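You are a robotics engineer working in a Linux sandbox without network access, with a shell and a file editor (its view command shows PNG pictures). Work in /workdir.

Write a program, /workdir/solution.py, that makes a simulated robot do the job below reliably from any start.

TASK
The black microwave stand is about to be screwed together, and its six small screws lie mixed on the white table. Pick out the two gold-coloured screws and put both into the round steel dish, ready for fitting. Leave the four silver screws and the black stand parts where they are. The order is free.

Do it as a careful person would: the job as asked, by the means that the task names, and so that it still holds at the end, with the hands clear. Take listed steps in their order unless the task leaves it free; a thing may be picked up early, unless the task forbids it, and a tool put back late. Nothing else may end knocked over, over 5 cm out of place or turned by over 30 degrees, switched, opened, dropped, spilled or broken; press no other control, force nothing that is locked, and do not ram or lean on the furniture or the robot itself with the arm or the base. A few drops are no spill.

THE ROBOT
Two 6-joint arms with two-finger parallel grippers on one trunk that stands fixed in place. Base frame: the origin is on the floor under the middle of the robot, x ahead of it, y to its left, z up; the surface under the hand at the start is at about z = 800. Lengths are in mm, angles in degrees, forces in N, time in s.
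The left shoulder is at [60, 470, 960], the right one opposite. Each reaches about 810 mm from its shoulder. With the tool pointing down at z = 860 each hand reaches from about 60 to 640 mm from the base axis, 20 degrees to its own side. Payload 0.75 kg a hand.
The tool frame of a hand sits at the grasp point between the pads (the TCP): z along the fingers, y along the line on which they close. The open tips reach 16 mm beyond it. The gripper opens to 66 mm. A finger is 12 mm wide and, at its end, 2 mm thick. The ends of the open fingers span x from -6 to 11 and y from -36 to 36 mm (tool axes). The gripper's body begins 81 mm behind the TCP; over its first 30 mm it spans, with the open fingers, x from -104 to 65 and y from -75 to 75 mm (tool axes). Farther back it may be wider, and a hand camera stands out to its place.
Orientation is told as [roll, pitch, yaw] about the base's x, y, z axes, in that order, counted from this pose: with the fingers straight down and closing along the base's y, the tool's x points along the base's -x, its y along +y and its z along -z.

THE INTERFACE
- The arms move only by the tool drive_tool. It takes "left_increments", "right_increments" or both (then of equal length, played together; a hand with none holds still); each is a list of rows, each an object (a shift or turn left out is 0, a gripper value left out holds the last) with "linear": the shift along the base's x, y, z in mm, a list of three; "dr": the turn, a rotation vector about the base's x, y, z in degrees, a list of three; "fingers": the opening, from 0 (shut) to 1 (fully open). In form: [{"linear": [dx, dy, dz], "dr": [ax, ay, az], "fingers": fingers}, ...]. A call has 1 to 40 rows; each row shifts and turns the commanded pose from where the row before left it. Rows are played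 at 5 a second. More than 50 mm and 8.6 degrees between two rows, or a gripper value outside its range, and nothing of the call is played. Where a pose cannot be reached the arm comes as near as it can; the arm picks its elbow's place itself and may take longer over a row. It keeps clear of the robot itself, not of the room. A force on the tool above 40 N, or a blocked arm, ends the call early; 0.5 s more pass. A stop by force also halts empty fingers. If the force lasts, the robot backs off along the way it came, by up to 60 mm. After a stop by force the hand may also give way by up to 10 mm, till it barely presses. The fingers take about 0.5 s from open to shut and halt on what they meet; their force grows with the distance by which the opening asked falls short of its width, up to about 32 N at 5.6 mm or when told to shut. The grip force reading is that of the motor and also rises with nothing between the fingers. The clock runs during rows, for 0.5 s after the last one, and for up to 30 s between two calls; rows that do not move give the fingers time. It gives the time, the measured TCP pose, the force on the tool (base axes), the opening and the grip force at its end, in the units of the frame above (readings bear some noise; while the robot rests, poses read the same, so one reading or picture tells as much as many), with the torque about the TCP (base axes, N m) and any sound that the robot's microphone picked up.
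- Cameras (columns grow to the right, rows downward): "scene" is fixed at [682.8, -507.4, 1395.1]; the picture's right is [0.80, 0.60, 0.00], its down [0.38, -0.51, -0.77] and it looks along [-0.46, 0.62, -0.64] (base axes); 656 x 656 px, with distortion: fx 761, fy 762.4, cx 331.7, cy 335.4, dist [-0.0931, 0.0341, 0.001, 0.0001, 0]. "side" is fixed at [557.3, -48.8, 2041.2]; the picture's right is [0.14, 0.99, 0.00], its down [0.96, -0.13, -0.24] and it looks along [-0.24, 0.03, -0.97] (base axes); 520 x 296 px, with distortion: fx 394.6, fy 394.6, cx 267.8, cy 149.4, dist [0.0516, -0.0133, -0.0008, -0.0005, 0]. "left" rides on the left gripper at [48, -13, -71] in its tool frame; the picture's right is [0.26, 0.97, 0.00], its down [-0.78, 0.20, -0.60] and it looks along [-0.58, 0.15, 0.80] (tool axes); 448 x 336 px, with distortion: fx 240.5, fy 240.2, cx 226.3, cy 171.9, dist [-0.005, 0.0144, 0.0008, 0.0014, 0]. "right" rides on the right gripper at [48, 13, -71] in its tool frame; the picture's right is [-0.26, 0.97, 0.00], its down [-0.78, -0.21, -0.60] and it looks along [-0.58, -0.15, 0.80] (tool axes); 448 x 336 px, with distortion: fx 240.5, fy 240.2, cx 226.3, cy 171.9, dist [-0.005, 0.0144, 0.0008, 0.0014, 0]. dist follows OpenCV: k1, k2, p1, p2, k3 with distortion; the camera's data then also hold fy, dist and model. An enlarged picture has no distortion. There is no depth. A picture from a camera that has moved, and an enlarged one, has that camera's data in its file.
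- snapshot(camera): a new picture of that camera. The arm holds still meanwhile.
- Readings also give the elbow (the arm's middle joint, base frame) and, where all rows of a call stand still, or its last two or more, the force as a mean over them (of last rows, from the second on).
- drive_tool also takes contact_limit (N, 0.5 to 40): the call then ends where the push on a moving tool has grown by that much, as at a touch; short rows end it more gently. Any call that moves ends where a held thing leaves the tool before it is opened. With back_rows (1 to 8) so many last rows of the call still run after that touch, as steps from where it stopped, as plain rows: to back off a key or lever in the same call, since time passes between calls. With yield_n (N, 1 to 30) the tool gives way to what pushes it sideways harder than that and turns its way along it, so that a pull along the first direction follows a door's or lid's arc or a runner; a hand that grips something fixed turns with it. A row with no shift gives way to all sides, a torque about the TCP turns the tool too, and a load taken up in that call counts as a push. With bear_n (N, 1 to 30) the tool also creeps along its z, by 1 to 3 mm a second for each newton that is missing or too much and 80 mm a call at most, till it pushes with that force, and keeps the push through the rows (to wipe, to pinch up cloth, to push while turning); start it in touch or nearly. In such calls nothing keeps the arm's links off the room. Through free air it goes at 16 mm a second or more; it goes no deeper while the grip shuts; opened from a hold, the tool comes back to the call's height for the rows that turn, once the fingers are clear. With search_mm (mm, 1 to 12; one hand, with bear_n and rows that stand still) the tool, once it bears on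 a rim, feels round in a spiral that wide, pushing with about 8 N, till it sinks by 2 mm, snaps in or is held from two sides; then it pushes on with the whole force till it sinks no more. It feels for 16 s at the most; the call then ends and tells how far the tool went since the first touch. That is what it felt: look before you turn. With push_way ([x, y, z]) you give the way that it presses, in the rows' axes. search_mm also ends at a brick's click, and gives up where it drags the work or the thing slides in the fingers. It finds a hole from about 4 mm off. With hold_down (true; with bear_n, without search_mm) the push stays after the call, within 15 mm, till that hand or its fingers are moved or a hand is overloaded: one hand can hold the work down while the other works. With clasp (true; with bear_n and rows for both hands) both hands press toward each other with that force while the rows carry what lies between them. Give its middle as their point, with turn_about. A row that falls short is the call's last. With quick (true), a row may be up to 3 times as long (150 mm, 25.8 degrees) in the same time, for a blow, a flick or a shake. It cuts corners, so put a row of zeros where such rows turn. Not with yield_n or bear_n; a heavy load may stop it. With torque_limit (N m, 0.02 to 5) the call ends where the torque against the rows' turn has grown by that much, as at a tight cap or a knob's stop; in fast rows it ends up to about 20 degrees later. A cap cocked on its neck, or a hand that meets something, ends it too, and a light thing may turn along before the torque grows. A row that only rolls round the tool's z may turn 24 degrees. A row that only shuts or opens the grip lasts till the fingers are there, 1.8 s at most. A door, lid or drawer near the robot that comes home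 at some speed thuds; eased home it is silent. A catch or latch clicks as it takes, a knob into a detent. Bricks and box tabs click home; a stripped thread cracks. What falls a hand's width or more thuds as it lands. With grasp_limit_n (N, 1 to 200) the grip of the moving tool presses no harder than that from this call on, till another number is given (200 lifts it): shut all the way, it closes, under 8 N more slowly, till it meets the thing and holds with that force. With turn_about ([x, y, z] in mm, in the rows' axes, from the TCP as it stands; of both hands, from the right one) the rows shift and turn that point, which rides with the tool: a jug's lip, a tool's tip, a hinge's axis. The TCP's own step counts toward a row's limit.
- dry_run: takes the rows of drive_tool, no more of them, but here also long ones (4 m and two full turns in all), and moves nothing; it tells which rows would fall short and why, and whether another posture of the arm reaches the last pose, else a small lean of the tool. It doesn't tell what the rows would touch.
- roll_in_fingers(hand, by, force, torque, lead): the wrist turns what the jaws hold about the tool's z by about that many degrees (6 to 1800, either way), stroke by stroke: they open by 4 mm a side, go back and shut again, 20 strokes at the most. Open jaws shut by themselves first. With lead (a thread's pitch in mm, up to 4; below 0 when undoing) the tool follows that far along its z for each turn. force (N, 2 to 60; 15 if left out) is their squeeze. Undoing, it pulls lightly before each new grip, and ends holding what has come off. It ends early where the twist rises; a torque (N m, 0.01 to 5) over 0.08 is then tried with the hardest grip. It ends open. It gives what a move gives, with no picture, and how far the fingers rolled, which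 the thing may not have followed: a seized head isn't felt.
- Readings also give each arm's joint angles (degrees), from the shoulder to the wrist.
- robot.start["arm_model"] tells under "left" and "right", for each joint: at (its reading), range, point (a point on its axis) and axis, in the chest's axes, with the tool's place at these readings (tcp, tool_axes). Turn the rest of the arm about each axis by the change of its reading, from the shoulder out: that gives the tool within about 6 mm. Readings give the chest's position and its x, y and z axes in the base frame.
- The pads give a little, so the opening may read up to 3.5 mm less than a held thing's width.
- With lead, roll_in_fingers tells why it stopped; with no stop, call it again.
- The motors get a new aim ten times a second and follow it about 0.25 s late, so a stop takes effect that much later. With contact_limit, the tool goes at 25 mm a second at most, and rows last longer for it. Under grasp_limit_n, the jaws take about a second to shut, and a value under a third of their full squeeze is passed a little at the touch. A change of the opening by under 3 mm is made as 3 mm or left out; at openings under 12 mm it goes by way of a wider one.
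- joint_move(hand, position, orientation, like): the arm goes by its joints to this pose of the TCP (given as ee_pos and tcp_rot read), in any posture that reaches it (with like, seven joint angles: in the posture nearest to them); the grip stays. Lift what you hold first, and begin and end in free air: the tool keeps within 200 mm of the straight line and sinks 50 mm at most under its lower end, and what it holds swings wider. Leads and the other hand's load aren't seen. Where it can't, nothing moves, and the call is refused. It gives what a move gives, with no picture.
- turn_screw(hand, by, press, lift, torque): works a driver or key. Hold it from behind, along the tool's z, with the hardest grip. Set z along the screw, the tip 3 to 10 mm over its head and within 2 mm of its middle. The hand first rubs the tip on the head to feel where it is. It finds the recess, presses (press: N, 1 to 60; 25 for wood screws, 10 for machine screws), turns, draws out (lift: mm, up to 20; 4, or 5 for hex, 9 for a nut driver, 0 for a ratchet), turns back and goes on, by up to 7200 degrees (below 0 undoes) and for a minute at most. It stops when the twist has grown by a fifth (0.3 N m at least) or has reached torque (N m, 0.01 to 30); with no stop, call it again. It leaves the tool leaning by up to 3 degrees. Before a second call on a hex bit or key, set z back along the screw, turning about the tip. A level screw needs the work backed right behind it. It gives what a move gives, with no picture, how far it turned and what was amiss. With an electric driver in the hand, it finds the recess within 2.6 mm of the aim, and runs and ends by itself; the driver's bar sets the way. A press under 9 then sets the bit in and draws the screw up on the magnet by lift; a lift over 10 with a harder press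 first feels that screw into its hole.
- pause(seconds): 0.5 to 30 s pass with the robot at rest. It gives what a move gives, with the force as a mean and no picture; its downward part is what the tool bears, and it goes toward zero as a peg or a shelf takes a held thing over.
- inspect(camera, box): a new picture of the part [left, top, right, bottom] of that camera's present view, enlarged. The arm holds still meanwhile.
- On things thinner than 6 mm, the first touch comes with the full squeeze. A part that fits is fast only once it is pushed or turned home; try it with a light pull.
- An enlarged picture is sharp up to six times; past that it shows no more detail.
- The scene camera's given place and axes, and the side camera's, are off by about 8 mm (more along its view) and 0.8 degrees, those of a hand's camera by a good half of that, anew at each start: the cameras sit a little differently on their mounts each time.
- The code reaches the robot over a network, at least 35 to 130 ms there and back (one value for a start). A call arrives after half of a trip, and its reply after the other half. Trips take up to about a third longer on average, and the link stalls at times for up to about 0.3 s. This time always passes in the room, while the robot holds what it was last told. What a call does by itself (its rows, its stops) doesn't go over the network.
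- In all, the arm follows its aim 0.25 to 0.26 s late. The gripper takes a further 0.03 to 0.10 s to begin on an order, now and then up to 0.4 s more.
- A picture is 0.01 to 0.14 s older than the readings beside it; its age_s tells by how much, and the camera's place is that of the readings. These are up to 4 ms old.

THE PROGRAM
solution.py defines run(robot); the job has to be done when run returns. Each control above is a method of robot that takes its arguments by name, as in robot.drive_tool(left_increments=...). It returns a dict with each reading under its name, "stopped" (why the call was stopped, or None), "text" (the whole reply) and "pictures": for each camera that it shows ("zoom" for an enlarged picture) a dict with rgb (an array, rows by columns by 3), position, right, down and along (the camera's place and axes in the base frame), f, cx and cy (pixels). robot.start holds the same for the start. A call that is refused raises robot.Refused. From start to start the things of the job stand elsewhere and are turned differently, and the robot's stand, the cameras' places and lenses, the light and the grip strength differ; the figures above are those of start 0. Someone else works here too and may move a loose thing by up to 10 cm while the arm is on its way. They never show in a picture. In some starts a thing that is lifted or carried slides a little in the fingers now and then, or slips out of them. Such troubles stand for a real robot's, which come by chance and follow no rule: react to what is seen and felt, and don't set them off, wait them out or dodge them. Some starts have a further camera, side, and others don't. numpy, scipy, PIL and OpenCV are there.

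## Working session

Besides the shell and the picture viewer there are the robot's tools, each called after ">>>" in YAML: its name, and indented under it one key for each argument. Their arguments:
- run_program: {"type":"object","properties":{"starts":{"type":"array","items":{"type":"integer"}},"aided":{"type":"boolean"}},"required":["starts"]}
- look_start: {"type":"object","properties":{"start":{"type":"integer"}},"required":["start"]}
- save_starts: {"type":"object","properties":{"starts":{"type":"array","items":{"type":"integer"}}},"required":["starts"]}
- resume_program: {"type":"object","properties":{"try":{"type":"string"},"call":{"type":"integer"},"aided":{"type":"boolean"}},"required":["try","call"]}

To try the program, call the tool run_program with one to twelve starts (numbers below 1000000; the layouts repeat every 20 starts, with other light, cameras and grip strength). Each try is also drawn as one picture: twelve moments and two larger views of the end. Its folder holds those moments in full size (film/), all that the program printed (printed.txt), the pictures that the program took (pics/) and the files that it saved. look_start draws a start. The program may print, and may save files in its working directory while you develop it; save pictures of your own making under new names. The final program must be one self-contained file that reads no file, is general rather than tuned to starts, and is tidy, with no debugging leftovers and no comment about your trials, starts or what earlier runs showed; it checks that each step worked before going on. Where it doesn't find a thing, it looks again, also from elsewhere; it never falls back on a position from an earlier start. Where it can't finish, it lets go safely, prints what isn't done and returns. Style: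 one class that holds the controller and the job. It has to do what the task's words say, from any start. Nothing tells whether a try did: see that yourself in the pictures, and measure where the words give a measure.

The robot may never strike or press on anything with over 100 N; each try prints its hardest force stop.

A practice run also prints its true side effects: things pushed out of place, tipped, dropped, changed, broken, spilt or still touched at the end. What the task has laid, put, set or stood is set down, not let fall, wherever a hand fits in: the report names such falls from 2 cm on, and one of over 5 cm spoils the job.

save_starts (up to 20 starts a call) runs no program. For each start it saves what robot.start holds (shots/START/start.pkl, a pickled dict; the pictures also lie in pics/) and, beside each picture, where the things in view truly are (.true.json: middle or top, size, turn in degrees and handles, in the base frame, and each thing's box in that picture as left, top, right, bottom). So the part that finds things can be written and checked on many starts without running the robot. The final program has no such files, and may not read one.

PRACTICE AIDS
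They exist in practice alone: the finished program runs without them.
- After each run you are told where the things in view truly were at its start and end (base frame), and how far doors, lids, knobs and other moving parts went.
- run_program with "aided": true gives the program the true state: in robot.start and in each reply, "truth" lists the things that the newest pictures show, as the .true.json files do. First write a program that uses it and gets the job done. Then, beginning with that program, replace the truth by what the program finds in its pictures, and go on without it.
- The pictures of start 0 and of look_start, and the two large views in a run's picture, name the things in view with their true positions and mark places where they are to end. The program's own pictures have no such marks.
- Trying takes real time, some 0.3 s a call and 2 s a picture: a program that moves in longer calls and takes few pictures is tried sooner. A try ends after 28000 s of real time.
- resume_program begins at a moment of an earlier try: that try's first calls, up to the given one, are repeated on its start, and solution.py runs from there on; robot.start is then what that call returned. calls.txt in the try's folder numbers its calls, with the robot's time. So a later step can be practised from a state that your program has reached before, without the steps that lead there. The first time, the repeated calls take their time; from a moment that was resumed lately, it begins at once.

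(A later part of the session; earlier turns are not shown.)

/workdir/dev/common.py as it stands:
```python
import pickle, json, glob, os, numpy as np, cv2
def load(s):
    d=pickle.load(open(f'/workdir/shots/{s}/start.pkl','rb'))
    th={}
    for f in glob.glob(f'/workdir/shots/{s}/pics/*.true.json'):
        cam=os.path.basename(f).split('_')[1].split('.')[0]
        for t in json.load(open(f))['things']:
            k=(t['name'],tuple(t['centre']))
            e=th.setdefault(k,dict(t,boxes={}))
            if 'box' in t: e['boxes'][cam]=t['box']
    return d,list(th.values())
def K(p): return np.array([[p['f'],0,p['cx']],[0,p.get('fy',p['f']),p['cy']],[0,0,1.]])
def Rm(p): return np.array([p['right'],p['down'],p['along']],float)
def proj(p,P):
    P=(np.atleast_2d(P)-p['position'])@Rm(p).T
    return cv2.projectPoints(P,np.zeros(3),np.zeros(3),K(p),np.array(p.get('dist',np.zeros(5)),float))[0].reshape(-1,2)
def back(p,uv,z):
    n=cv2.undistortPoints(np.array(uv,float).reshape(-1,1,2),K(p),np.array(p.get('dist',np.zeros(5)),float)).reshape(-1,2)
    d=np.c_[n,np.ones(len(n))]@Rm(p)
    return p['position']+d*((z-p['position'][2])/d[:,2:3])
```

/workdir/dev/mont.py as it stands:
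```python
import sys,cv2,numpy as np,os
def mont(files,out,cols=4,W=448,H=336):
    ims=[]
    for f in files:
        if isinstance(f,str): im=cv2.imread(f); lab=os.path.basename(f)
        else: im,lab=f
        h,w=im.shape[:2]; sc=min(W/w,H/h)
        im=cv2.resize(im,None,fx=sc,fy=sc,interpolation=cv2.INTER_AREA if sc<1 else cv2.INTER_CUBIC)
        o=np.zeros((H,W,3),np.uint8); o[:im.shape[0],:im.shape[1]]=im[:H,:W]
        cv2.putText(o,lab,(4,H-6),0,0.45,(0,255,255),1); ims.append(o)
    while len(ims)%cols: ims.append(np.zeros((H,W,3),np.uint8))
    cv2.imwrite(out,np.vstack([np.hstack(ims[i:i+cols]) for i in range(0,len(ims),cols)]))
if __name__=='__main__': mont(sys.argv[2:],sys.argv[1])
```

```bash
cd /workdir; python3 - <<'E'
import sys; sys.path.insert(0,'/workdir/dev')
from common import *
from mont import mont
f=[]
for s in (2,4,9,10):
    log=pickle.load(open(f'runs/003_start{s}/log.pkl','rb'))
    for tag,c,p,r,t in log:
        if (c=='left' and tag in('over840','lifted','overdish','indish','check')): f.append((p['rgb'][:,:,::-1].copy(),f'{s} {tag} {c}'))
mont(f,'dev/a.png',5,400,300)
E
grep -v "^   " runs/003_start9/printed.txt | head -32 | cut -c1-150
```

```text
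left go 2.8 cmd [ 330.  330. 1000.] [328.8, 330.5, 1001.8] [-0.4, 0.7, 0.2] [12.4, -6.7, 4.2] 66.0 0.1 None
right go 5.3 cmd [ 440. -199.  930.] [435.2, -202.3, 929.9] [-0.2, 0.4, 0.1] [-11.4, -6.7, -0.4] 26.0 0.0 None
right go 6.6 cmd [ 440. -199.  870.] [439.1, -200.5, 874.8] [0.3, -0.2, 0.1] [1.1, 1.8, 5.6] 26.0 0.0 None
right go 7.6 cmd [ 440. -199.  840.] [438.9, -200.8, 844.3] [0.3, -0.2, 0.1] [2.2, 2.5, 4.9] 26.0 0.0 None
right go 8.4 cmd [ 440. -199.  837.] [439.2, -200.6, 841.5] [0.3, -0.2, 0.1] [2.5, 1.8, 5.4] 26.0 0.1 None
right go 9.2 cmd [ 440. -199.  834.] [439.1, -200.6, 838.0] [0.3, -0.2, 0.1] [2.3, 2.0, 5.7] 26.0 0.0 None
right go 9.9 cmd [ 440. -199.  831.] [439.0, -200.7, 835.1] [0.3, -0.2, 0.1] [2.7, 1.7, 5.5] 26.0 0.1 None
right go 10.7 cmd [ 440. -199.  828.] [438.2, -201.3, 831.5] [0.3, -0.2, 0.1] [2.0, 1.9, 5.9] 26.0 0.1 None
right go 11.4 cmd [ 440. -199.  825.] [437.6, -201.3, 828.9] [0.3, -0.2, 0.1] [2.9, 1.6, 5.2] 26.0 0.0 None
right go 12.2 cmd [ 440. -199.  822.] [437.6, -201.8, 825.9] [0.2, 0.0, 0.1] [-0.8, -0.3, 4.2] 26.0 0.1 None
right go 13.0 cmd [ 440. -199.  819.] [438.1, -201.4, 823.1] [0.3, -0.1, 0.1] [1.1, 1.5, 4.7] 26.0 0.0 None
right go 13.7 cmd [ 440. -199.  816.] [438.5, -201.1, 819.7] [0.3, -0.1, 0.1] [0.9, 0.9, 5.5] 26.0 0.1 None
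right go 14.5 cmd [ 440. -199.  813.] [438.1, -201.0, 817.3] [0.3, -0.2, 0.1] [3.1, 2.2, 6.4] 26.0 0.0 None
right go 15.2 cmd [ 440. -199.  810.] [438.2, -200.9, 817.0] [0.4, -0.2, 0.1] [-0.8, -1.1, 11.7] 25.5 0.1 None
right go 16.9 cmd [ 440. -199.  812.] [438.2, -198.4, 816.9] [0.8, -0.4, 0.1] [-1.1, 0.7, 6.9] 4.4 33.3 None
right go 18.7 cmd [ 440. -199.  887.] [434.6, -203.7, 870.7] [-0.8, 1.9, 0.0] [-0.6, -0.9, -8.2] 4.4 32.9 None
right go 20.8 cmd [ 400.1 -101.2  887. ] [397.7, -105.4, 885.8] [0.2, 0.2, 0.1] [-11.8, -13.7, -1.4] 4.4 33.0 None
right go 22.7 cmd [ 400.1 -101.2  837. ] [398.8, -103.2, 840.6] [0.4, -0.1, 0.1] [2.5, 2.3, 5.6] 4.4 33.0 None
right go 23.8 cmd [ 400.1 -101.2  822. ] [399.8, -102.2, 831.8] [0.7, -0.4, 0.1] [4.9, 5.3, 13.7] 4.4 33.1 None
right go 24.8 cmd [ 400.1 -101.2  817. ] [400.9, -100.9, 831.4] [1.1, -0.8, 0.1] [1.5, 1.3, 17.3] 4.4 32.8 None
right go 25.7 cmd [ 400.1 -101.2  814. ] [402.0, -100.2, 831.3] [1.4, -1.0, 0.1] [3.3, 4.8, 20.2] 4.4 32.9 None
right go 27.4 cmd [ 400.1 -101.2  814. ] [401.1, -96.4, 832.0] [1.9, -1.3, 0.3] [-2.9, 0.3, 14.2] 23.1 0.1 None
right go 29.1 cmd [ 400.1 -101.2  887. ] [393.2, -107.5, 866.3] [-1.6, 1.7, 0.2] [0.9, 0.8, -7.8] 23.5 0.1 None
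right go 30.5 cmd [ 390. -105.  947.] [388.3, -108.2, 927.5] [-1.6, 1.6, 0.2] [-0.7, -0.7, -8.4] 66.0 0.1 None
right go 32.9 cmd [ 330. -330. 1000.] [331.2, -330.3, 997.0] [-0.1, 0.6, -0.1] [11.1, 6.0, 0.3] 66.0 0.1 None
left go 35.5 cmd [465. 119. 930.] [463.3, 122.9, 931.3] [-0.8, 0.3, -25.4] [-20.6, 17.5, -4.6] 26.0 0.0 None
left go 36.7 cmd [465. 119. 870.] [464.4, 120.1, 877.6] [-0.9, -0.2, -25.7] [5.3, -3.5, 5.1] 26.0 0.1 None
left go 37.7 cmd [465. 119. 840.] [463.3, 119.1, 847.2] [-0.9, -0.2, -25.8] [5.6, -4.3, 5.5] 26.0 0.0 None
left go 38.5 cmd [465. 119. 837.] [463.4, 119.2, 844.9] [-0.9, -0.3, -25.8] [4.4, -4.2, 6.0] 26.0 0.0 None
left go 39.3 cmd [465. 119. 834.] [462.8, 119.7, 841.6] [-0.9, -0.2, -25.8] [4.5, -3.2, 4.9] 26.0 0.0 None
left go 40.1 cmd [465. 119. 831.] [462.7, 119.9, 837.9] [-0.9, -0.1, -25.8] [3.1, -2.2, 5.2] 26.0 0.0 None
left go 40.8 cmd [465. 119. 828.] [463.0, 119.3, 835.5] [-0.9, -0.2, -25.9] [4.3, -4.7, 6.2] 26.0 0.1 None
```

View /workdir/dev/a.png

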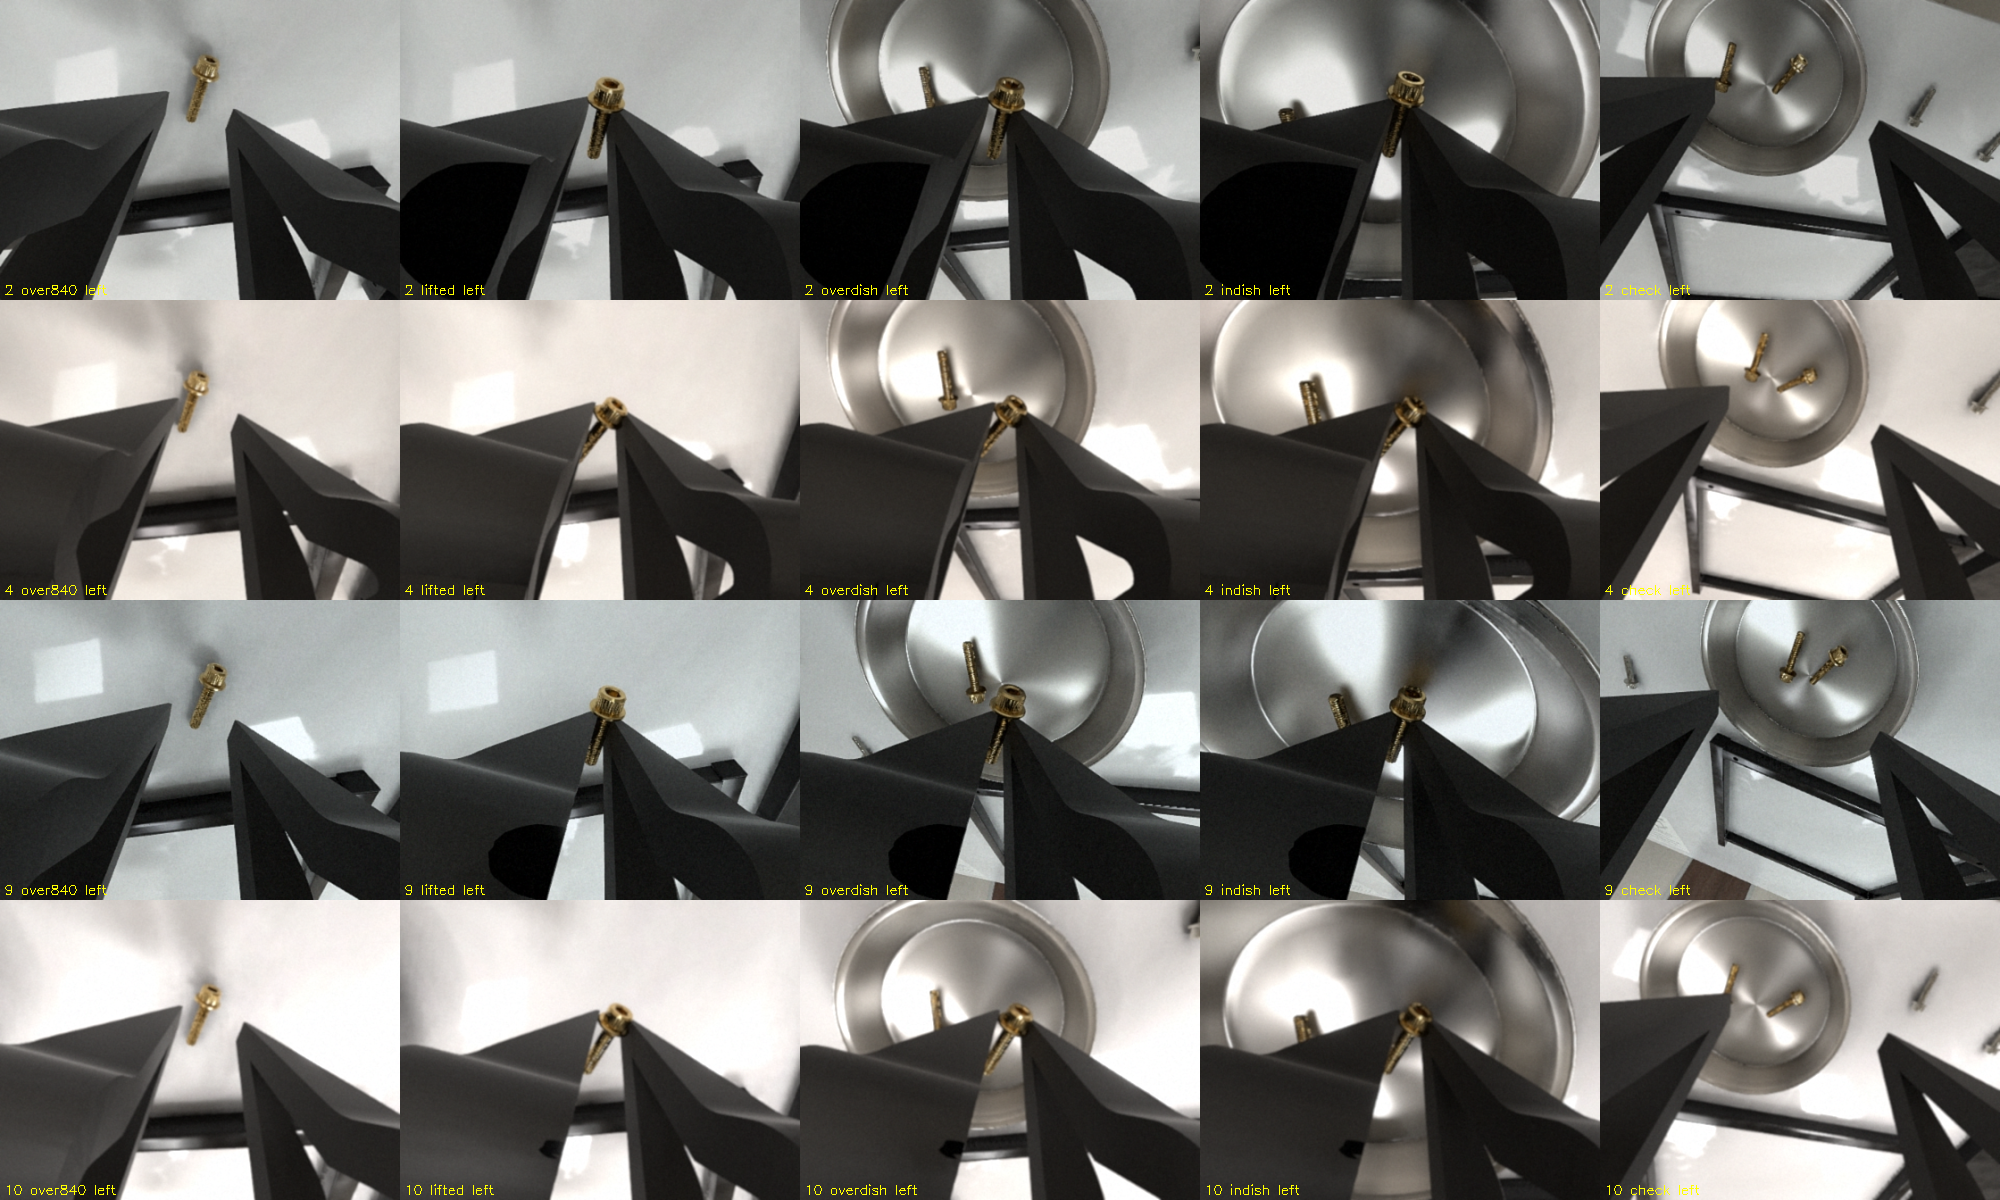

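```bash
cd /workdir; cat > dev/t1.py <<'E'
import sys; sys.path.insert(0,'/workdir/dev')
from common import *
from mont import mont
from scipy.spatial.transform import Rotation as Rot
def rect(p,P):
    uv=proj(p,P.reshape(-1,3)).reshape(P.shape[0],P.shape[1],2).astype(np.float32)
    return cv2.remap(p['rgb'],uv[...,0],uv[...,1],cv2.INTER_CUBIC)
f=[]
# fingertips on the plane z_tool=16
for s in (1,2,3,4,9,10):
    log=pickle.load(open(f'runs/003_start{s}/log.pkl','rb'))
    for tag,c,p,r,t in log:
        if tag in('touch',):
            R=Rot.from_euler('xyz',r[c+'_tcp_rot'],degrees=True).as_matrix()@np.diag([-1,1,-1])
            print(s,c,((p['position']-r[c+'_ee_pos'])@R).round(1),(Rm(p)@R)[2].round(3),r[c+'_ee_pos'][2],r[c+'_grip_width'])
            g=np.arange(-40,40,0.25); Y,X=np.meshgrid(g,-g)
            P=np.stack([X,Y,0*X+16],-1)@R.T+r[c+'_ee_pos']
            im=rect(p,P)[:,:,::-1].copy(); im[::40]=(0,255,0); im[:,::40]=(0,255,0)
            f.append((im,f'{s} {c}'))
for s,c in ((0,'scene'),(3,'scene'),(5,'scene'),(12,'scene'),(13,'scene'),(11,'scene')):
    d,th=load(s); t=[t for t in th if 'dish' in t['name']][0]; p=d['pictures'][c]
    g=np.arange(-100,100,0.625); Y,X=np.meshgrid(g,g)
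    im=rect(p,np.stack([X+t['centre'][0],Y+t['centre'][1],0*X+842],-1))[:,:,::-1].copy(); im[::32]=(0,255,0); im[:,::32]=(0,255,0)
    f.append((im,f'{s} {c}'))
mont(f,'dev/a.png',6,320,320)
E
python3 dev/t1.py
```

```text
1 right [ 48.7  11.  -71.9] [-0.578 -0.151  0.802] 814.2 26.4
1 left [ 48.7 -13.4 -70.8] [-0.577  0.154  0.802] 816.7 25.8
2 right [ 48.9  12.3 -71.5] [-0.576 -0.152  0.803] 813.2 26.4
2 left [ 48.6 -12.5 -70.9] [-0.576  0.154  0.803] 816.7 25.8
3 right [ 47.9  13.6 -71.1] [-0.578 -0.153  0.801] 817.9 26.0
3 left [ 47.8 -12.4 -70.9] [-0.577  0.153  0.802] 816.7 25.8
4 right [ 48.5  13.2 -71.2] [-0.576 -0.152  0.803] 816.5 26.4
4 left [ 48.3 -12.2 -70.9] [-0.575  0.154  0.804] 815.2 26.1
9 right [ 47.   12.3 -71.4] [-0.577 -0.154  0.802] 817.0 25.5
9 left [ 47.4 -13.3 -71. ] [-0.576  0.152  0.803] 818.0 25.7
10 right [ 47.7  13.7 -71.5] [-0.576 -0.153  0.803] 815.9 26.0
10 left [ 47.6 -12.5 -70.8] [-0.576  0.153  0.803] 816.2 26.0
```

View /workdir/dev/a.png

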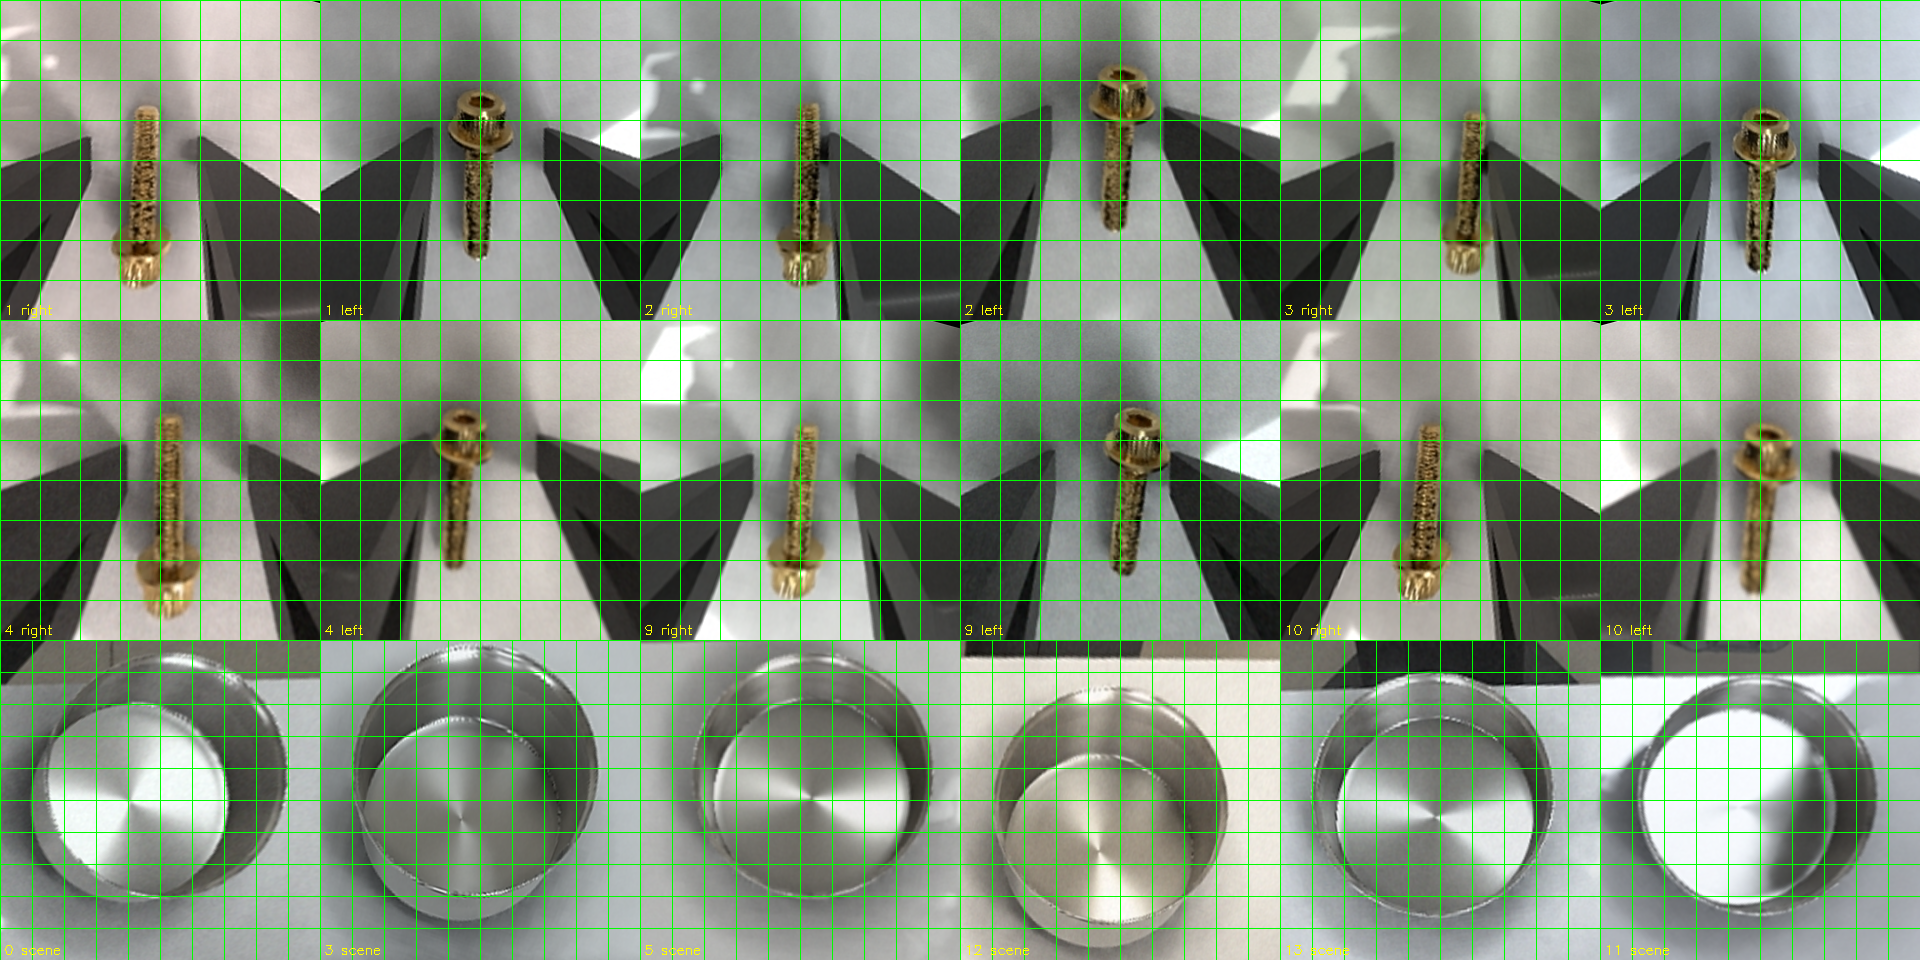

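```bash
cd /workdir; cat > dev/vis.py <<'E'
import cv2, numpy as np
TABLE=800.
def project(pic,points):
    axes=np.array([pic['right'],pic['down'],pic['along']],float)
    q=(points-pic['position'])@axes.T
    depth=np.maximum(q[...,2],1e-3)
    x,y=q[...,0]/depth,q[...,1]/depth
    r2=np.minimum(x*x+y*y,3.0)
    k1,k2,p1,p2,k3=pic.get('dist',np.zeros(5))
    s=1+r2*(k1+r2*(k2+r2*k3))
    u=pic['f']*(x*s+2*p1*x*y+p2*(r2+2*x*x))+pic['cx']
    v=pic.get('fy',pic['f'])*(y*s+p1*(r2+2*y*y)+2*p2*x*y)+pic['cy']
    h,w=pic['rgb'].shape[:2]
    ok=(r2<3.0)&(u>=0)&(u<=w-1)&(v>=0)&(v<=h-1)
    return np.where(ok,u,-9).astype(np.float32),np.where(ok,v,-9).astype(np.float32),ok
def grid(c,half,step,z):
    x,y=np.meshgrid(np.arange(-half[0],half[0],step)+c[0],np.arange(-half[1],half[1],step)+c[1],indexing='ij')
    return np.stack([x,y,np.full_like(x,z)],-1)
def sample(pic,img,pts):
    u,v,ok=project(pic,pts)
    return cv2.remap(img,u,v,cv2.INTER_LINEAR),ok
def develop(pic):
    rgb=cv2.GaussianBlur(pic['rgb'].astype(np.float32),(0,0),0.7)
    s,ok=sample(pic,rgb,grid((500,0),(200,450),5.,TABLE))
    s=s[ok] if ok.sum()>50 else rgb[::4,::4].reshape(-1,3)
    l=s.mean(1); s=s[l>0.6*np.percentile(l,90)]
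    c=s[s.max(1)<250]
    if len(c)<30: c=s
    tint=np.median(c/c.mean(1,keepdims=True),axis=0)
    n=rgb/(tint*np.median(s.mean(1)))
    pic['grey']=n.mean(2)
    r,g,b=np.moveaxis(n,2,0)
    pic['gold']=((r+g)/2-b)/((r+g)/2+b+0.15)
    pic['n']=n
    return pic
def ring(pic,c,half,z,R,step=1.5):
    pts=grid(c,half,step,z)
    g,ok=sample(pic,pic['grey'],pts)
    g=cv2.GaussianBlur(np.log(g+0.1),(0,0),0.7)
    ok=cv2.erode(ok.astype(np.uint8),np.ones((7,7),np.uint8))
    gx=cv2.Sobel(g,cv2.CV_32F,0,1)/8; gy=cv2.Sobel(g,cv2.CV_32F,1,0)/8
    sm=lambda a: cv2.GaussianBlur(a*ok,(0,0),1.0)
    e=sm(gx*gx+gy*gy)+0.015**2
    a,b=sm(gx*gx-gy*gy)/e,sm(2*gx*gy)/e
    n=int(R/step)+8; x,y=np.mgrid[-n:n+1,-n:n+1]*step; th=2*np.arctan2(y,x); best=None
    for sc in (0.96,0.98,1,1.02,1.04):
        k=np.exp(-0.5*((np.hypot(x,y)-R*sc)/1.2)**2); k/=k.sum()
        s=cv2.filter2D(a,-1,k*np.cos(th),borderType=0)+cv2.filter2D(b,-1,k*np.sin(th),borderType=0)
        best=s if best is None else np.maximum(best,s)
    return best,pts
E
cat >> dev/common.py <<'E'
def allpics(runs='runs/003_start*',shots=True):
    if shots:
      for s in sorted(int(x) for x in os.listdir('/workdir/shots')):
        d,th=load(s)
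        for c,p in d['pictures'].items(): yield s,'start',c,p,d,th
    for f in sorted(glob.glob('/workdir/'+runs+'/log.pkl')):
        s=int(f.split('start')[1].split('/')[0])
        for tag,c,p,r,t in pickle.load(open(f,'rb')): yield s,tag,c,p,r,t
E
cat > dev/t2.py <<'E'
import sys,time; sys.path.insert(0,'/workdir/dev')
from common import *
from vis import *
from collections import defaultdict
np.set_printoptions(precision=2,suppress=True,linewidth=220)
res=defaultdict(list)
t0=time.time()
for s,tag,c,p,r,th in allpics():
    develop(p)
    t=[t for t in th if 'dish' in t['name']]
    if not t: continue
    a,pts=ring(p,(430,0),(260,400),842,74.5); b,_=ring(p,(430,0),(260,400),814,63.5)
    b=cv2.dilate(b,np.ones((5,5),np.uint8))
    S=(2*a+b)/3
    d=np.linalg.norm(pts[...,:2]-t[0]['centre'][:2],axis=-1)
    i=np.unravel_index(np.argmax(np.where(d<45,S,-1)),S.shape)
    far=np.linalg.norm(pts[...,:2]-pts[i][:2],axis=-1)>15
    res[tag,'hand' if c in('left','right') else c].append([S[i],a[i],b[i],d[i],S[far].max(),S[i]-S[far].max()])
for k,v in res.items():
    v=np.array(v); print(k,len(v),'min',v.min(0),'med',np.median(v,0),'max',v.max(0))
print(time.time()-t0)
E
python3 dev/t2.py
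```

```text
('start', 'scene') 20 min [0.58 0.57 0.62 3.2  0.53 0.05] med [ 0.83  0.82  0.81 10.34  0.65  0.15] max [ 0.92  0.91  0.97 20.1   0.71  0.31]
('start', 'hand') 40 min [ 0.24  0.23  0.23  4.    0.3  -0.1 ] med [ 0.49  0.45  0.49 13.8   0.4   0.07] max [ 0.62  0.62  0.67 41.11  0.53  0.16]
('start', 'side') 20 min [0.42 0.48 0.29 1.41 0.36 0.02] med [0.66 0.71 0.56 7.07 0.52 0.12] max [ 0.82  0.83  0.8  16.71  0.64  0.23]
('over930', 'hand') 12 min [ 0.13  0.13  0.11  3.54  0.28 -0.29] med [ 0.23  0.25  0.21 14.96  0.35 -0.11] max [ 0.38  0.37  0.41 41.11  0.42  0.05]
('over870', 'hand') 12 min [ 0.   -0.    0.    2.55  0.27 -0.34] med [ 0.13  0.14  0.14 44.06  0.32 -0.21] max [ 0.25  0.24  0.29 44.94  0.37 -0.04]
('over840', 'hand') 12 min [ 0.   -0.   -0.01 19.3   0.23 -0.36] med [ 0.06  0.05  0.1  44.81  0.31 -0.25] max [ 0.23  0.23  0.23 44.97  0.36 -0.06]
('touch', 'hand') 12 min [ 0.   -0.   -0.   25.47  0.19 -0.25] med [ 0.03  0.02  0.02 43.75  0.23 -0.18] max [ 0.2   0.18  0.23 44.78  0.25 -0.03]
('shut', 'hand') 12 min [ 0.   -0.    0.   12.78  0.18 -0.24] med [ 0.03  0.02  0.05 44.49  0.21 -0.19] max [ 0.16  0.16  0.19 44.97  0.27 -0.04]
('lifted', 'hand') 12 min [ 0.   -0.    0.    1.    0.23 -0.32] med [ 0.11  0.1   0.13 40.84  0.29 -0.19] max [ 0.27  0.25  0.32 44.97  0.35 -0.01]
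('lifted', 'scene') 12 min [0.52 0.54 0.47 5.32 0.38 0.01] med [ 0.81  0.84  0.82 16.69  0.64  0.16] max [ 0.89  0.89  0.96 33.81  0.67  0.28]
('overdish', 'hand') 12 min [ 0.22  0.18  0.2   1.41  0.26 -0.07] med [0.32 0.3  0.37 6.77 0.29 0.01] max [ 0.39  0.37  0.54 10.7   0.39  0.12]
('overdish', 'scene') 12 min [0.63 0.6  0.63 6.02 0.48 0.11] med [ 0.71  0.67  0.74 13.98  0.52  0.14] max [ 0.75  0.75  0.83 21.47  0.62  0.21]
('indish', 'hand') 12 min [ 0.09  0.08  0.11 31.02  0.2  -0.11] med [ 0.17  0.17  0.18 43.18  0.25 -0.07] max [ 0.22  0.23  0.22 44.9   0.27 -0.  ]
('check', 'hand') 12 min [0.5  0.47 0.49 1.12 0.3  0.13] med [0.54 0.55 0.55 7.29 0.37 0.17] max [ 0.65  0.68  0.66 15.69  0.46  0.28]
('end', 'scene') 6 min [0.81 0.8  0.73 6.02 0.59 0.14] med [ 0.85  0.86  0.85 13.58  0.66  0.17] max [ 0.91  0.89  0.96 20.16  0.68  0.3 ]
45.668272256851196
```

>>> save_starts:
  starts: [20,21,22,23,24,25,26,27,28,29,30,31,32,33,34,35,36,37,38,39]

```text
shots/20: start.pkl, pics/000_scene.true.json, pics/000_right.true.json, pics/000_left.true.json, pics/000_side.true.json
shots/21: start.pkl, pics/000_scene.true.json, pics/000_right.true.json, pics/000_left.true.json, pics/000_side.true.json
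shots/22: start.pkl, pics/000_scene.true.json, pics/000_right.true.json, pics/000_left.true.json, pics/000_side.true.json
shots/23: start.pkl, pics/000_scene.true.json, pics/000_right.true.json, pics/000_left.true.json, pics/000_side.true.json
shots/24: start.pkl, pics/000_scene.true.json, pics/000_right.true.json, pics/000_left.true.json, pics/000_side.true.json
shots/25: start.pkl, pics/000_scene.true.json, pics/000_right.true.json, pics/000_left.true.json, pics/000_side.true.json
shots/26: start.pkl, pics/000_scene.true.json, pics/000_right.true.json, pics/000_left.true.json, pics/000_side.true.json
shots/27: start.pkl, pics/000_scene.true.json, pics/000_right.true.json, pics/000_left.true.json, pics/000_side.true.json
shots/28: start.pkl, pics/000_scene.true.json, pics/000_right.true.json, pics/000_left.true.json, pics/000_side.true.json
shots/29: start.pkl, pics/000_scene.true.json, pics/000_right.true.json, pics/000_left.true.json, pics/000_side.true.json
shots/30: start.pkl, pics/000_scene.true.json, pics/000_right.true.json, pics/000_left.true.json, pics/000_side.true.json
shots/31: start.pkl, pics/000_scene.true.json, pics/000_right.true.json, pics/000_left.true.json, pics/000_side.true.json
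shots/32: start.pkl, pics/000_scene.true.json, pics/000_right.true.json, pics/000_left.true.json, pics/000_side.true.json
shots/33: start.pkl, pics/000_scene.true.json, pics/000_right.true.json, pics/000_left.true.json, pics/000_side.true.json
shots/34: start.pkl, pics/000_scene.true.json, pics/000_right.true.json, pics/000_left.true.json, pics/000_side.true.json
shots/35: start.pkl, pics/000_scene.true.json, pics/000_right.true.json, pics/000_left.true.json, pics/000_side.true.json
shots/36: start.pkl, pics/000_scene.true.json, pics/000_right.true.json, pics/000_left.true.json, pics/000_side.true.json
shots/37: start.pkl, pics/000_scene.true.json, pics/000_right.true.json, pics/000_left.true.json, pics/000_side.true.json
shots/38: start.pkl, pics/000_scene.true.json, pics/000_right.true.json, pics/000_left.true.json, pics/000_side.true.json
shots/39: start.pkl, pics/000_scene.true.json, pics/000_right.true.json, pics/000_left.true.json, pics/000_side.true.json
```

```bash
cd /workdir; cat >> dev/vis.py <<'E'
def ring(pic,c,half,z,R,step=1.5,scales=(0.96,0.98,1,1.02,1.04)):
    pts=grid(c,half,step,z)
    g,ok=sample(pic,pic['grey'],pts)
    g=cv2.GaussianBlur(np.log(g+0.1),(0,0),0.6).astype(np.float32)
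    ok=cv2.erode(ok.astype(np.uint8),np.ones((7,7),np.uint8))
    gx=cv2.Scharr(g,cv2.CV_32F,0,1)/32; gy=cv2.Scharr(g,cv2.CV_32F,1,0)/32
    sm=lambda a: cv2.GaussianBlur(a*ok,(0,0),1.0)
    a,b=sm(gx*gx-gy*gy),sm(2*gx*gy)
    m=np.hypot(a,b)+1e-9
    st=m/(sm(gx*gx+gy*gy)+0.02**2); a/=m; b/=m
    n=int(R/step)+8; H,W=g.shape
    S=np.zeros((len(scales),H+2*n,W+2*n),np.float32)
    for th in np.radians(np.arange(0,180,6)):
        ch=st*np.exp(12*(a*float(np.cos(2*th))+b*float(np.sin(2*th))-1))
        for k,sc in enumerate(scales):
            for sg in (1,-1):
                i,j=n+round(sg*R*sc*np.cos(th)/step),n+round(sg*R*sc*np.sin(th)/step)
                S[k,i:i+H,j:j+W]+=ch
    return S.max(0)[n:-n,n:-n]/60,pts
E
python3 dev/t2.py
cat > dev/t3.py <<'E'
import sys,time; sys.path.insert(0,'/workdir/dev')
from common import *
from vis import *
from mont import mont
f=[]
for s,tag,c,p,r,th in allpics():
    if (tag=='start' and (s,c) in((6,'scene'),(10,'left'),(4,'left'),(4,'right'),(14,'left'),(1,'right'),(8,'scene'),(8,'side'),(14,'scene'))) or (c=='left' and s in(2,4,10) and tag in('over840','touch','overdish','check','indish')) or (tag=='end'):
        develop(p)
        f.append((cv2.applyColorMap(np.clip(p['gold']*255/0.4,0,255).astype(np.uint8),cv2.COLORMAP_JET),f'{s} {tag} {c}'))
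mont(f,'dev/a.png',6,320,240)
E
python3 dev/t3.py
```

```text
('start', 'scene') 40 min [0.46 0.46 0.43 3.2  0.3  0.12] med [ 0.65  0.67  0.59 12.07  0.36  0.29] max [ 0.78  0.77  0.88 33.59  0.44  0.45]
('start', 'hand') 80 min [ 0.    0.    0.    1.12  0.   -0.03] med [ 0.39  0.39  0.39 12.33  0.24  0.15] max [ 0.62  0.63  0.65 44.84  0.36  0.33]
('start', 'side') 40 min [0.29 0.32 0.14 1.41 0.23 0.04] med [0.49 0.53 0.39 7.53 0.3  0.18] max [ 0.59  0.68  0.55 19.53  0.39  0.26]
('over930', 'hand') 12 min [ 0.09  0.11  0.06  4.    0.13 -0.1 ] med [ 0.19  0.17  0.22 11.64  0.19  0.01] max [ 0.33  0.33  0.34 26.93  0.21  0.15]
('over870', 'hand') 12 min [ 0.    0.    0.    1.    0.14 -0.2 ] med [ 0.09  0.09  0.07 42.02  0.18 -0.09] max [ 0.19  0.19  0.25 44.94  0.21  0.05]
('over840', 'hand') 12 min [ 0.    0.    0.   13.01  0.14 -0.21] med [ 0.04  0.03  0.06 44.26  0.18 -0.13] max [ 0.14  0.15  0.13 44.91  0.21 -0.04]
('touch', 'hand') 12 min [ 0.    0.    0.   19.42  0.13 -0.17] med [ 0.02  0.01  0.03 44.1   0.16 -0.13] max [ 0.11  0.12  0.14 44.99  0.18 -0.03]
('shut', 'hand') 12 min [ 0.    0.    0.    5.32  0.12 -0.16] med [ 0.02  0.01  0.03 44.39  0.14 -0.12] max [ 0.13  0.12  0.14 44.98  0.17 -0.04]
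('lifted', 'hand') 12 min [ 0.    0.    0.    2.5   0.15 -0.23] med [ 0.07  0.07  0.05 43.22  0.18 -0.1 ] max [ 0.25  0.23  0.29 44.98  0.23  0.05]
('lifted', 'scene') 12 min [0.39 0.45 0.29 5.32 0.27 0.07] med [ 0.67  0.68  0.64 14.99  0.39  0.3 ] max [ 0.75  0.75  0.86 20.1   0.42  0.39]
('overdish', 'hand') 12 min [0.26 0.24 0.19 1.12 0.17 0.07] med [0.34 0.32 0.34 7.   0.2  0.13] max [ 0.38  0.36  0.43 11.01  0.27  0.17]
('overdish', 'scene') 12 min [0.52 0.5  0.46 6.4  0.27 0.2 ] med [ 0.6   0.62  0.57 14.36  0.33  0.27] max [ 0.65  0.66  0.72 20.81  0.42  0.35]
('indish', 'hand') 12 min [ 0.12  0.11  0.13  2.5   0.14 -0.05] med [0.17 0.15 0.2  5.95 0.15 0.01] max [ 0.19  0.17  0.27 44.78  0.18  0.05]
('check', 'hand') 12 min [0.43 0.44 0.36 2.69 0.2  0.18] med [0.5  0.54 0.41 7.29 0.24 0.25] max [ 0.59  0.65  0.48 14.32  0.28  0.34]
('end', 'scene') 6 min [0.61 0.67 0.48 5.   0.38 0.22] med [ 0.7   0.7   0.68 14.77  0.4   0.3 ] max [ 0.77  0.73  0.87 20.16  0.42  0.39]
26.400738954544067
```

View /workdir/dev/a.png

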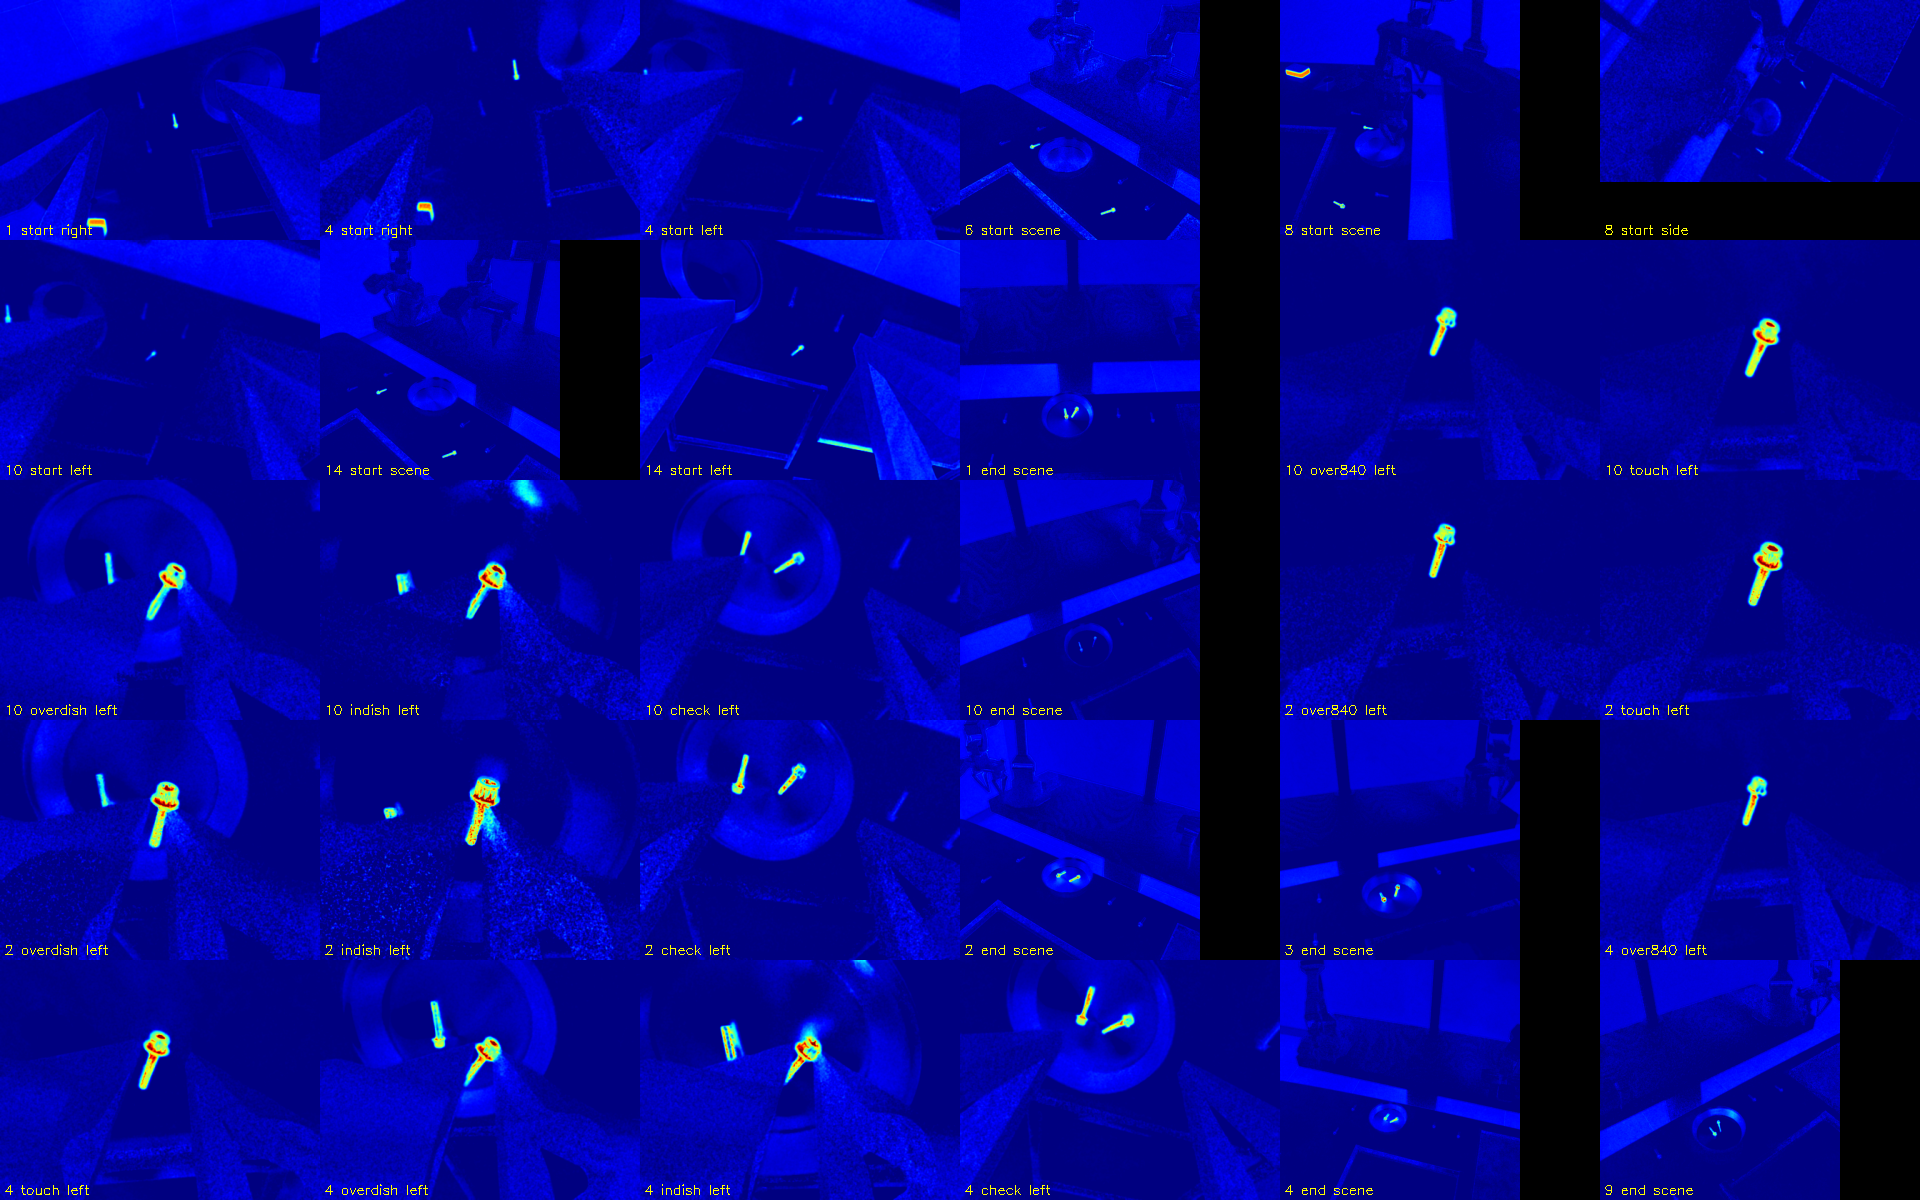

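```bash
cd /workdir; python3 -c "
import sys; sys.path.insert(0,'dev')
from common import *
from mont import mont
f=[]
for s in range(20,40):
    d,th=load(s)
    print(s,d['left_ee_pos'],d['left_tcp_rot'],d['right_ee_pos'],d['right_tcp_rot'],list(d['pictures'])[3:], d['pictures']['scene']['position'],[t['centre'] for t in th if 'dish' in t['name']],sum(t['name']=='screw' for t in th))
    f.append((d['pictures']['scene']['rgb'][:,:,::-1].copy(),str(s)))
mont(f,'dev/a.png',7,270,270)
"
```

```text
20 [284.1, 60.3, 1089.2] [0.6, 0.3, 0.0] [293.3, -199.0, 1112.2] [-0.4, 0.2, 0.2] ['side'] [ 558.4  402.4 1523.6] [[374.0, -73.0, 821.0]] 6
21 [265.9, 116.0, 1077.6] [0.5, 0.3, -0.1] [327.6, -716.1, 1019.1] [1.5, 1.5, -0.1] ['side'] [1021.4 -632.6 1547.8] [[432.0, -15.0, 821.0]] 4
22 [369.5, 196.6, 1029.0] [0.3, 0.3, -0.1] [334.0, -118.6, 1027.3] [-0.5, 0.5, 0.1] ['side'] [ 675.1  458.1 1439.1] [[372.0, -11.0, 821.0]] 6
23 [304.8, 181.6, 1076.0] [0.5, 0.3, 0.0] [272.2, -99.6, 1059.4] [-0.4, 0.3, 0.0] ['side'] [ 976.8   97.3 1321.2] [[439.0, 19.0, 821.0]] 6
24 [278.0, 82.9, 1083.0] [0.6, 0.2, 0.0] [365.8, -203.0, 1028.0] [-0.5, 0.5, 0.0] ['side'] [ 742.4  163.6 1555.9] [[403.0, -44.0, 821.0]] 6
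25 [272.1, 100.7, 1092.2] [0.4, 0.5, -0.1] [318.4, -154.9, 1062.0] [-0.4, 0.3, 0.0] ['side'] [ 812.8  217.9 1470.8] [[398.0, -21.0, 821.0]] 6
26 [280.9, 71.9, 1053.7] [0.7, 0.4, 0.0] [297.3, -192.4, 1116.9] [-0.4, 0.4, 0.1] ['side'] [ 872.3 -278.7 1402. ] [[424.0, -76.0, 821.0]] 6
27 [278.5, 82.9, 1082.4] [0.6, 0.4, 0.1] [294.7, -195.8, 1120.9] [-0.2, 0.5, 0.2] ['side'] [ 710.9 -366.  1496.7] [[369.0, -59.0, 821.0]] 6
28 [275.2, 92.4, 1097.5] [0.5, 0.3, 0.0] [326.1, -138.0, 1027.8] [-0.6, 0.4, 0.1] ['side'] [ 732.8  296.3 1505. ] [[385.0, -31.0, 821.0]] 6
29 [347.7, 67.8, 1026.0] [0.8, 0.5, -0.1] [314.4, -163.3, 1079.6] [-0.5, 0.3, 0.1] ['side'] [ 899.5 -724.  1570.6] [[415.0, -85.0, 821.0]] 6
30 [373.0, 189.3, 1027.2] [0.6, 0.6, -0.1] [346.7, -71.6, 1026.5] [-0.7, 0.5, 0.0] ['side'] [ 803.7  442.1 1360.4] [[410.0, 40.0, 821.0]] 6
31 [300.6, 188.1, 1091.2] [0.5, 0.4, -0.1] [332.0, -122.8, 1027.6] [-0.6, 0.4, 0.1] ['side'] [ 932.2   45.  1437.5] [[429.0, 33.0, 821.0]] 6
32 [262.9, 122.3, 1099.0] [0.5, 0.4, 0.0] [328.2, -133.0, 1028.4] [-0.3, 0.4, 0.1] ['side'] [ 959.3  -86.8 1328.8] [[433.0, -18.0, 821.0]] 6
33 [312.9, 167.4, 1070.7] [0.6, 0.4, -0.1] [322.5, -145.7, 1061.4] [-0.5, 0.4, 0.1] ['side'] [ 773.3 -384.1 1379.9] [[378.0, 15.0, 821.0]] 6
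34 [369.5, 195.0, 1028.1] [0.5, 0.5, -0.1] [264.7, -119.4, 1078.5] [-0.5, 0.3, 0.0] ['side'] [ 383.2 -649.8 1839. ] [[361.0, 6.0, 821.0]] 6
35 [308.1, 175.6, 1121.6] [0.6, 0.4, 0.0] [329.9, -127.8, 1027.2] [-0.6, 0.6, 0.1] ['side'] [-103.6  356.8 1521.2] [[364.0, 46.0, 821.0]] 6
36 [261.2, 126.9, 1084.8] [0.6, 0.2, 0.0] [333.7, -118.3, 1027.1] [-0.5, 0.5, 0.1] ['side'] [ 722.2  372.4 1496.6] [[418.0, 64.0, 821.0]] 6
37 [338.2, 104.8, 1027.2] [0.5, 0.5, 0.0] [369.4, -195.9, 1027.6] [-0.6, 0.6, 0.0] ['side'] [ 797.2 -376.4 1419.2] [[422.0, -62.0, 821.0]] 6
38 [331.2, 124.1, 1027.9] [0.5, 0.4, -0.1] [318.3, -154.9, 1028.7] [-0.4, 0.5, 0.1] ['side'] [ 719.7  249.  1534.5] [[405.0, -4.0, 821.0]] 6
39 [282.4, 66.1, 1070.1] [0.6, 0.4, -0.1] [325.5, -138.5, 1057.3] [-0.5, 0.3, 0.1] ['side'] [ 792.4  204.3 1522.5] [[426.0, -41.0, 821.0]] 6
```

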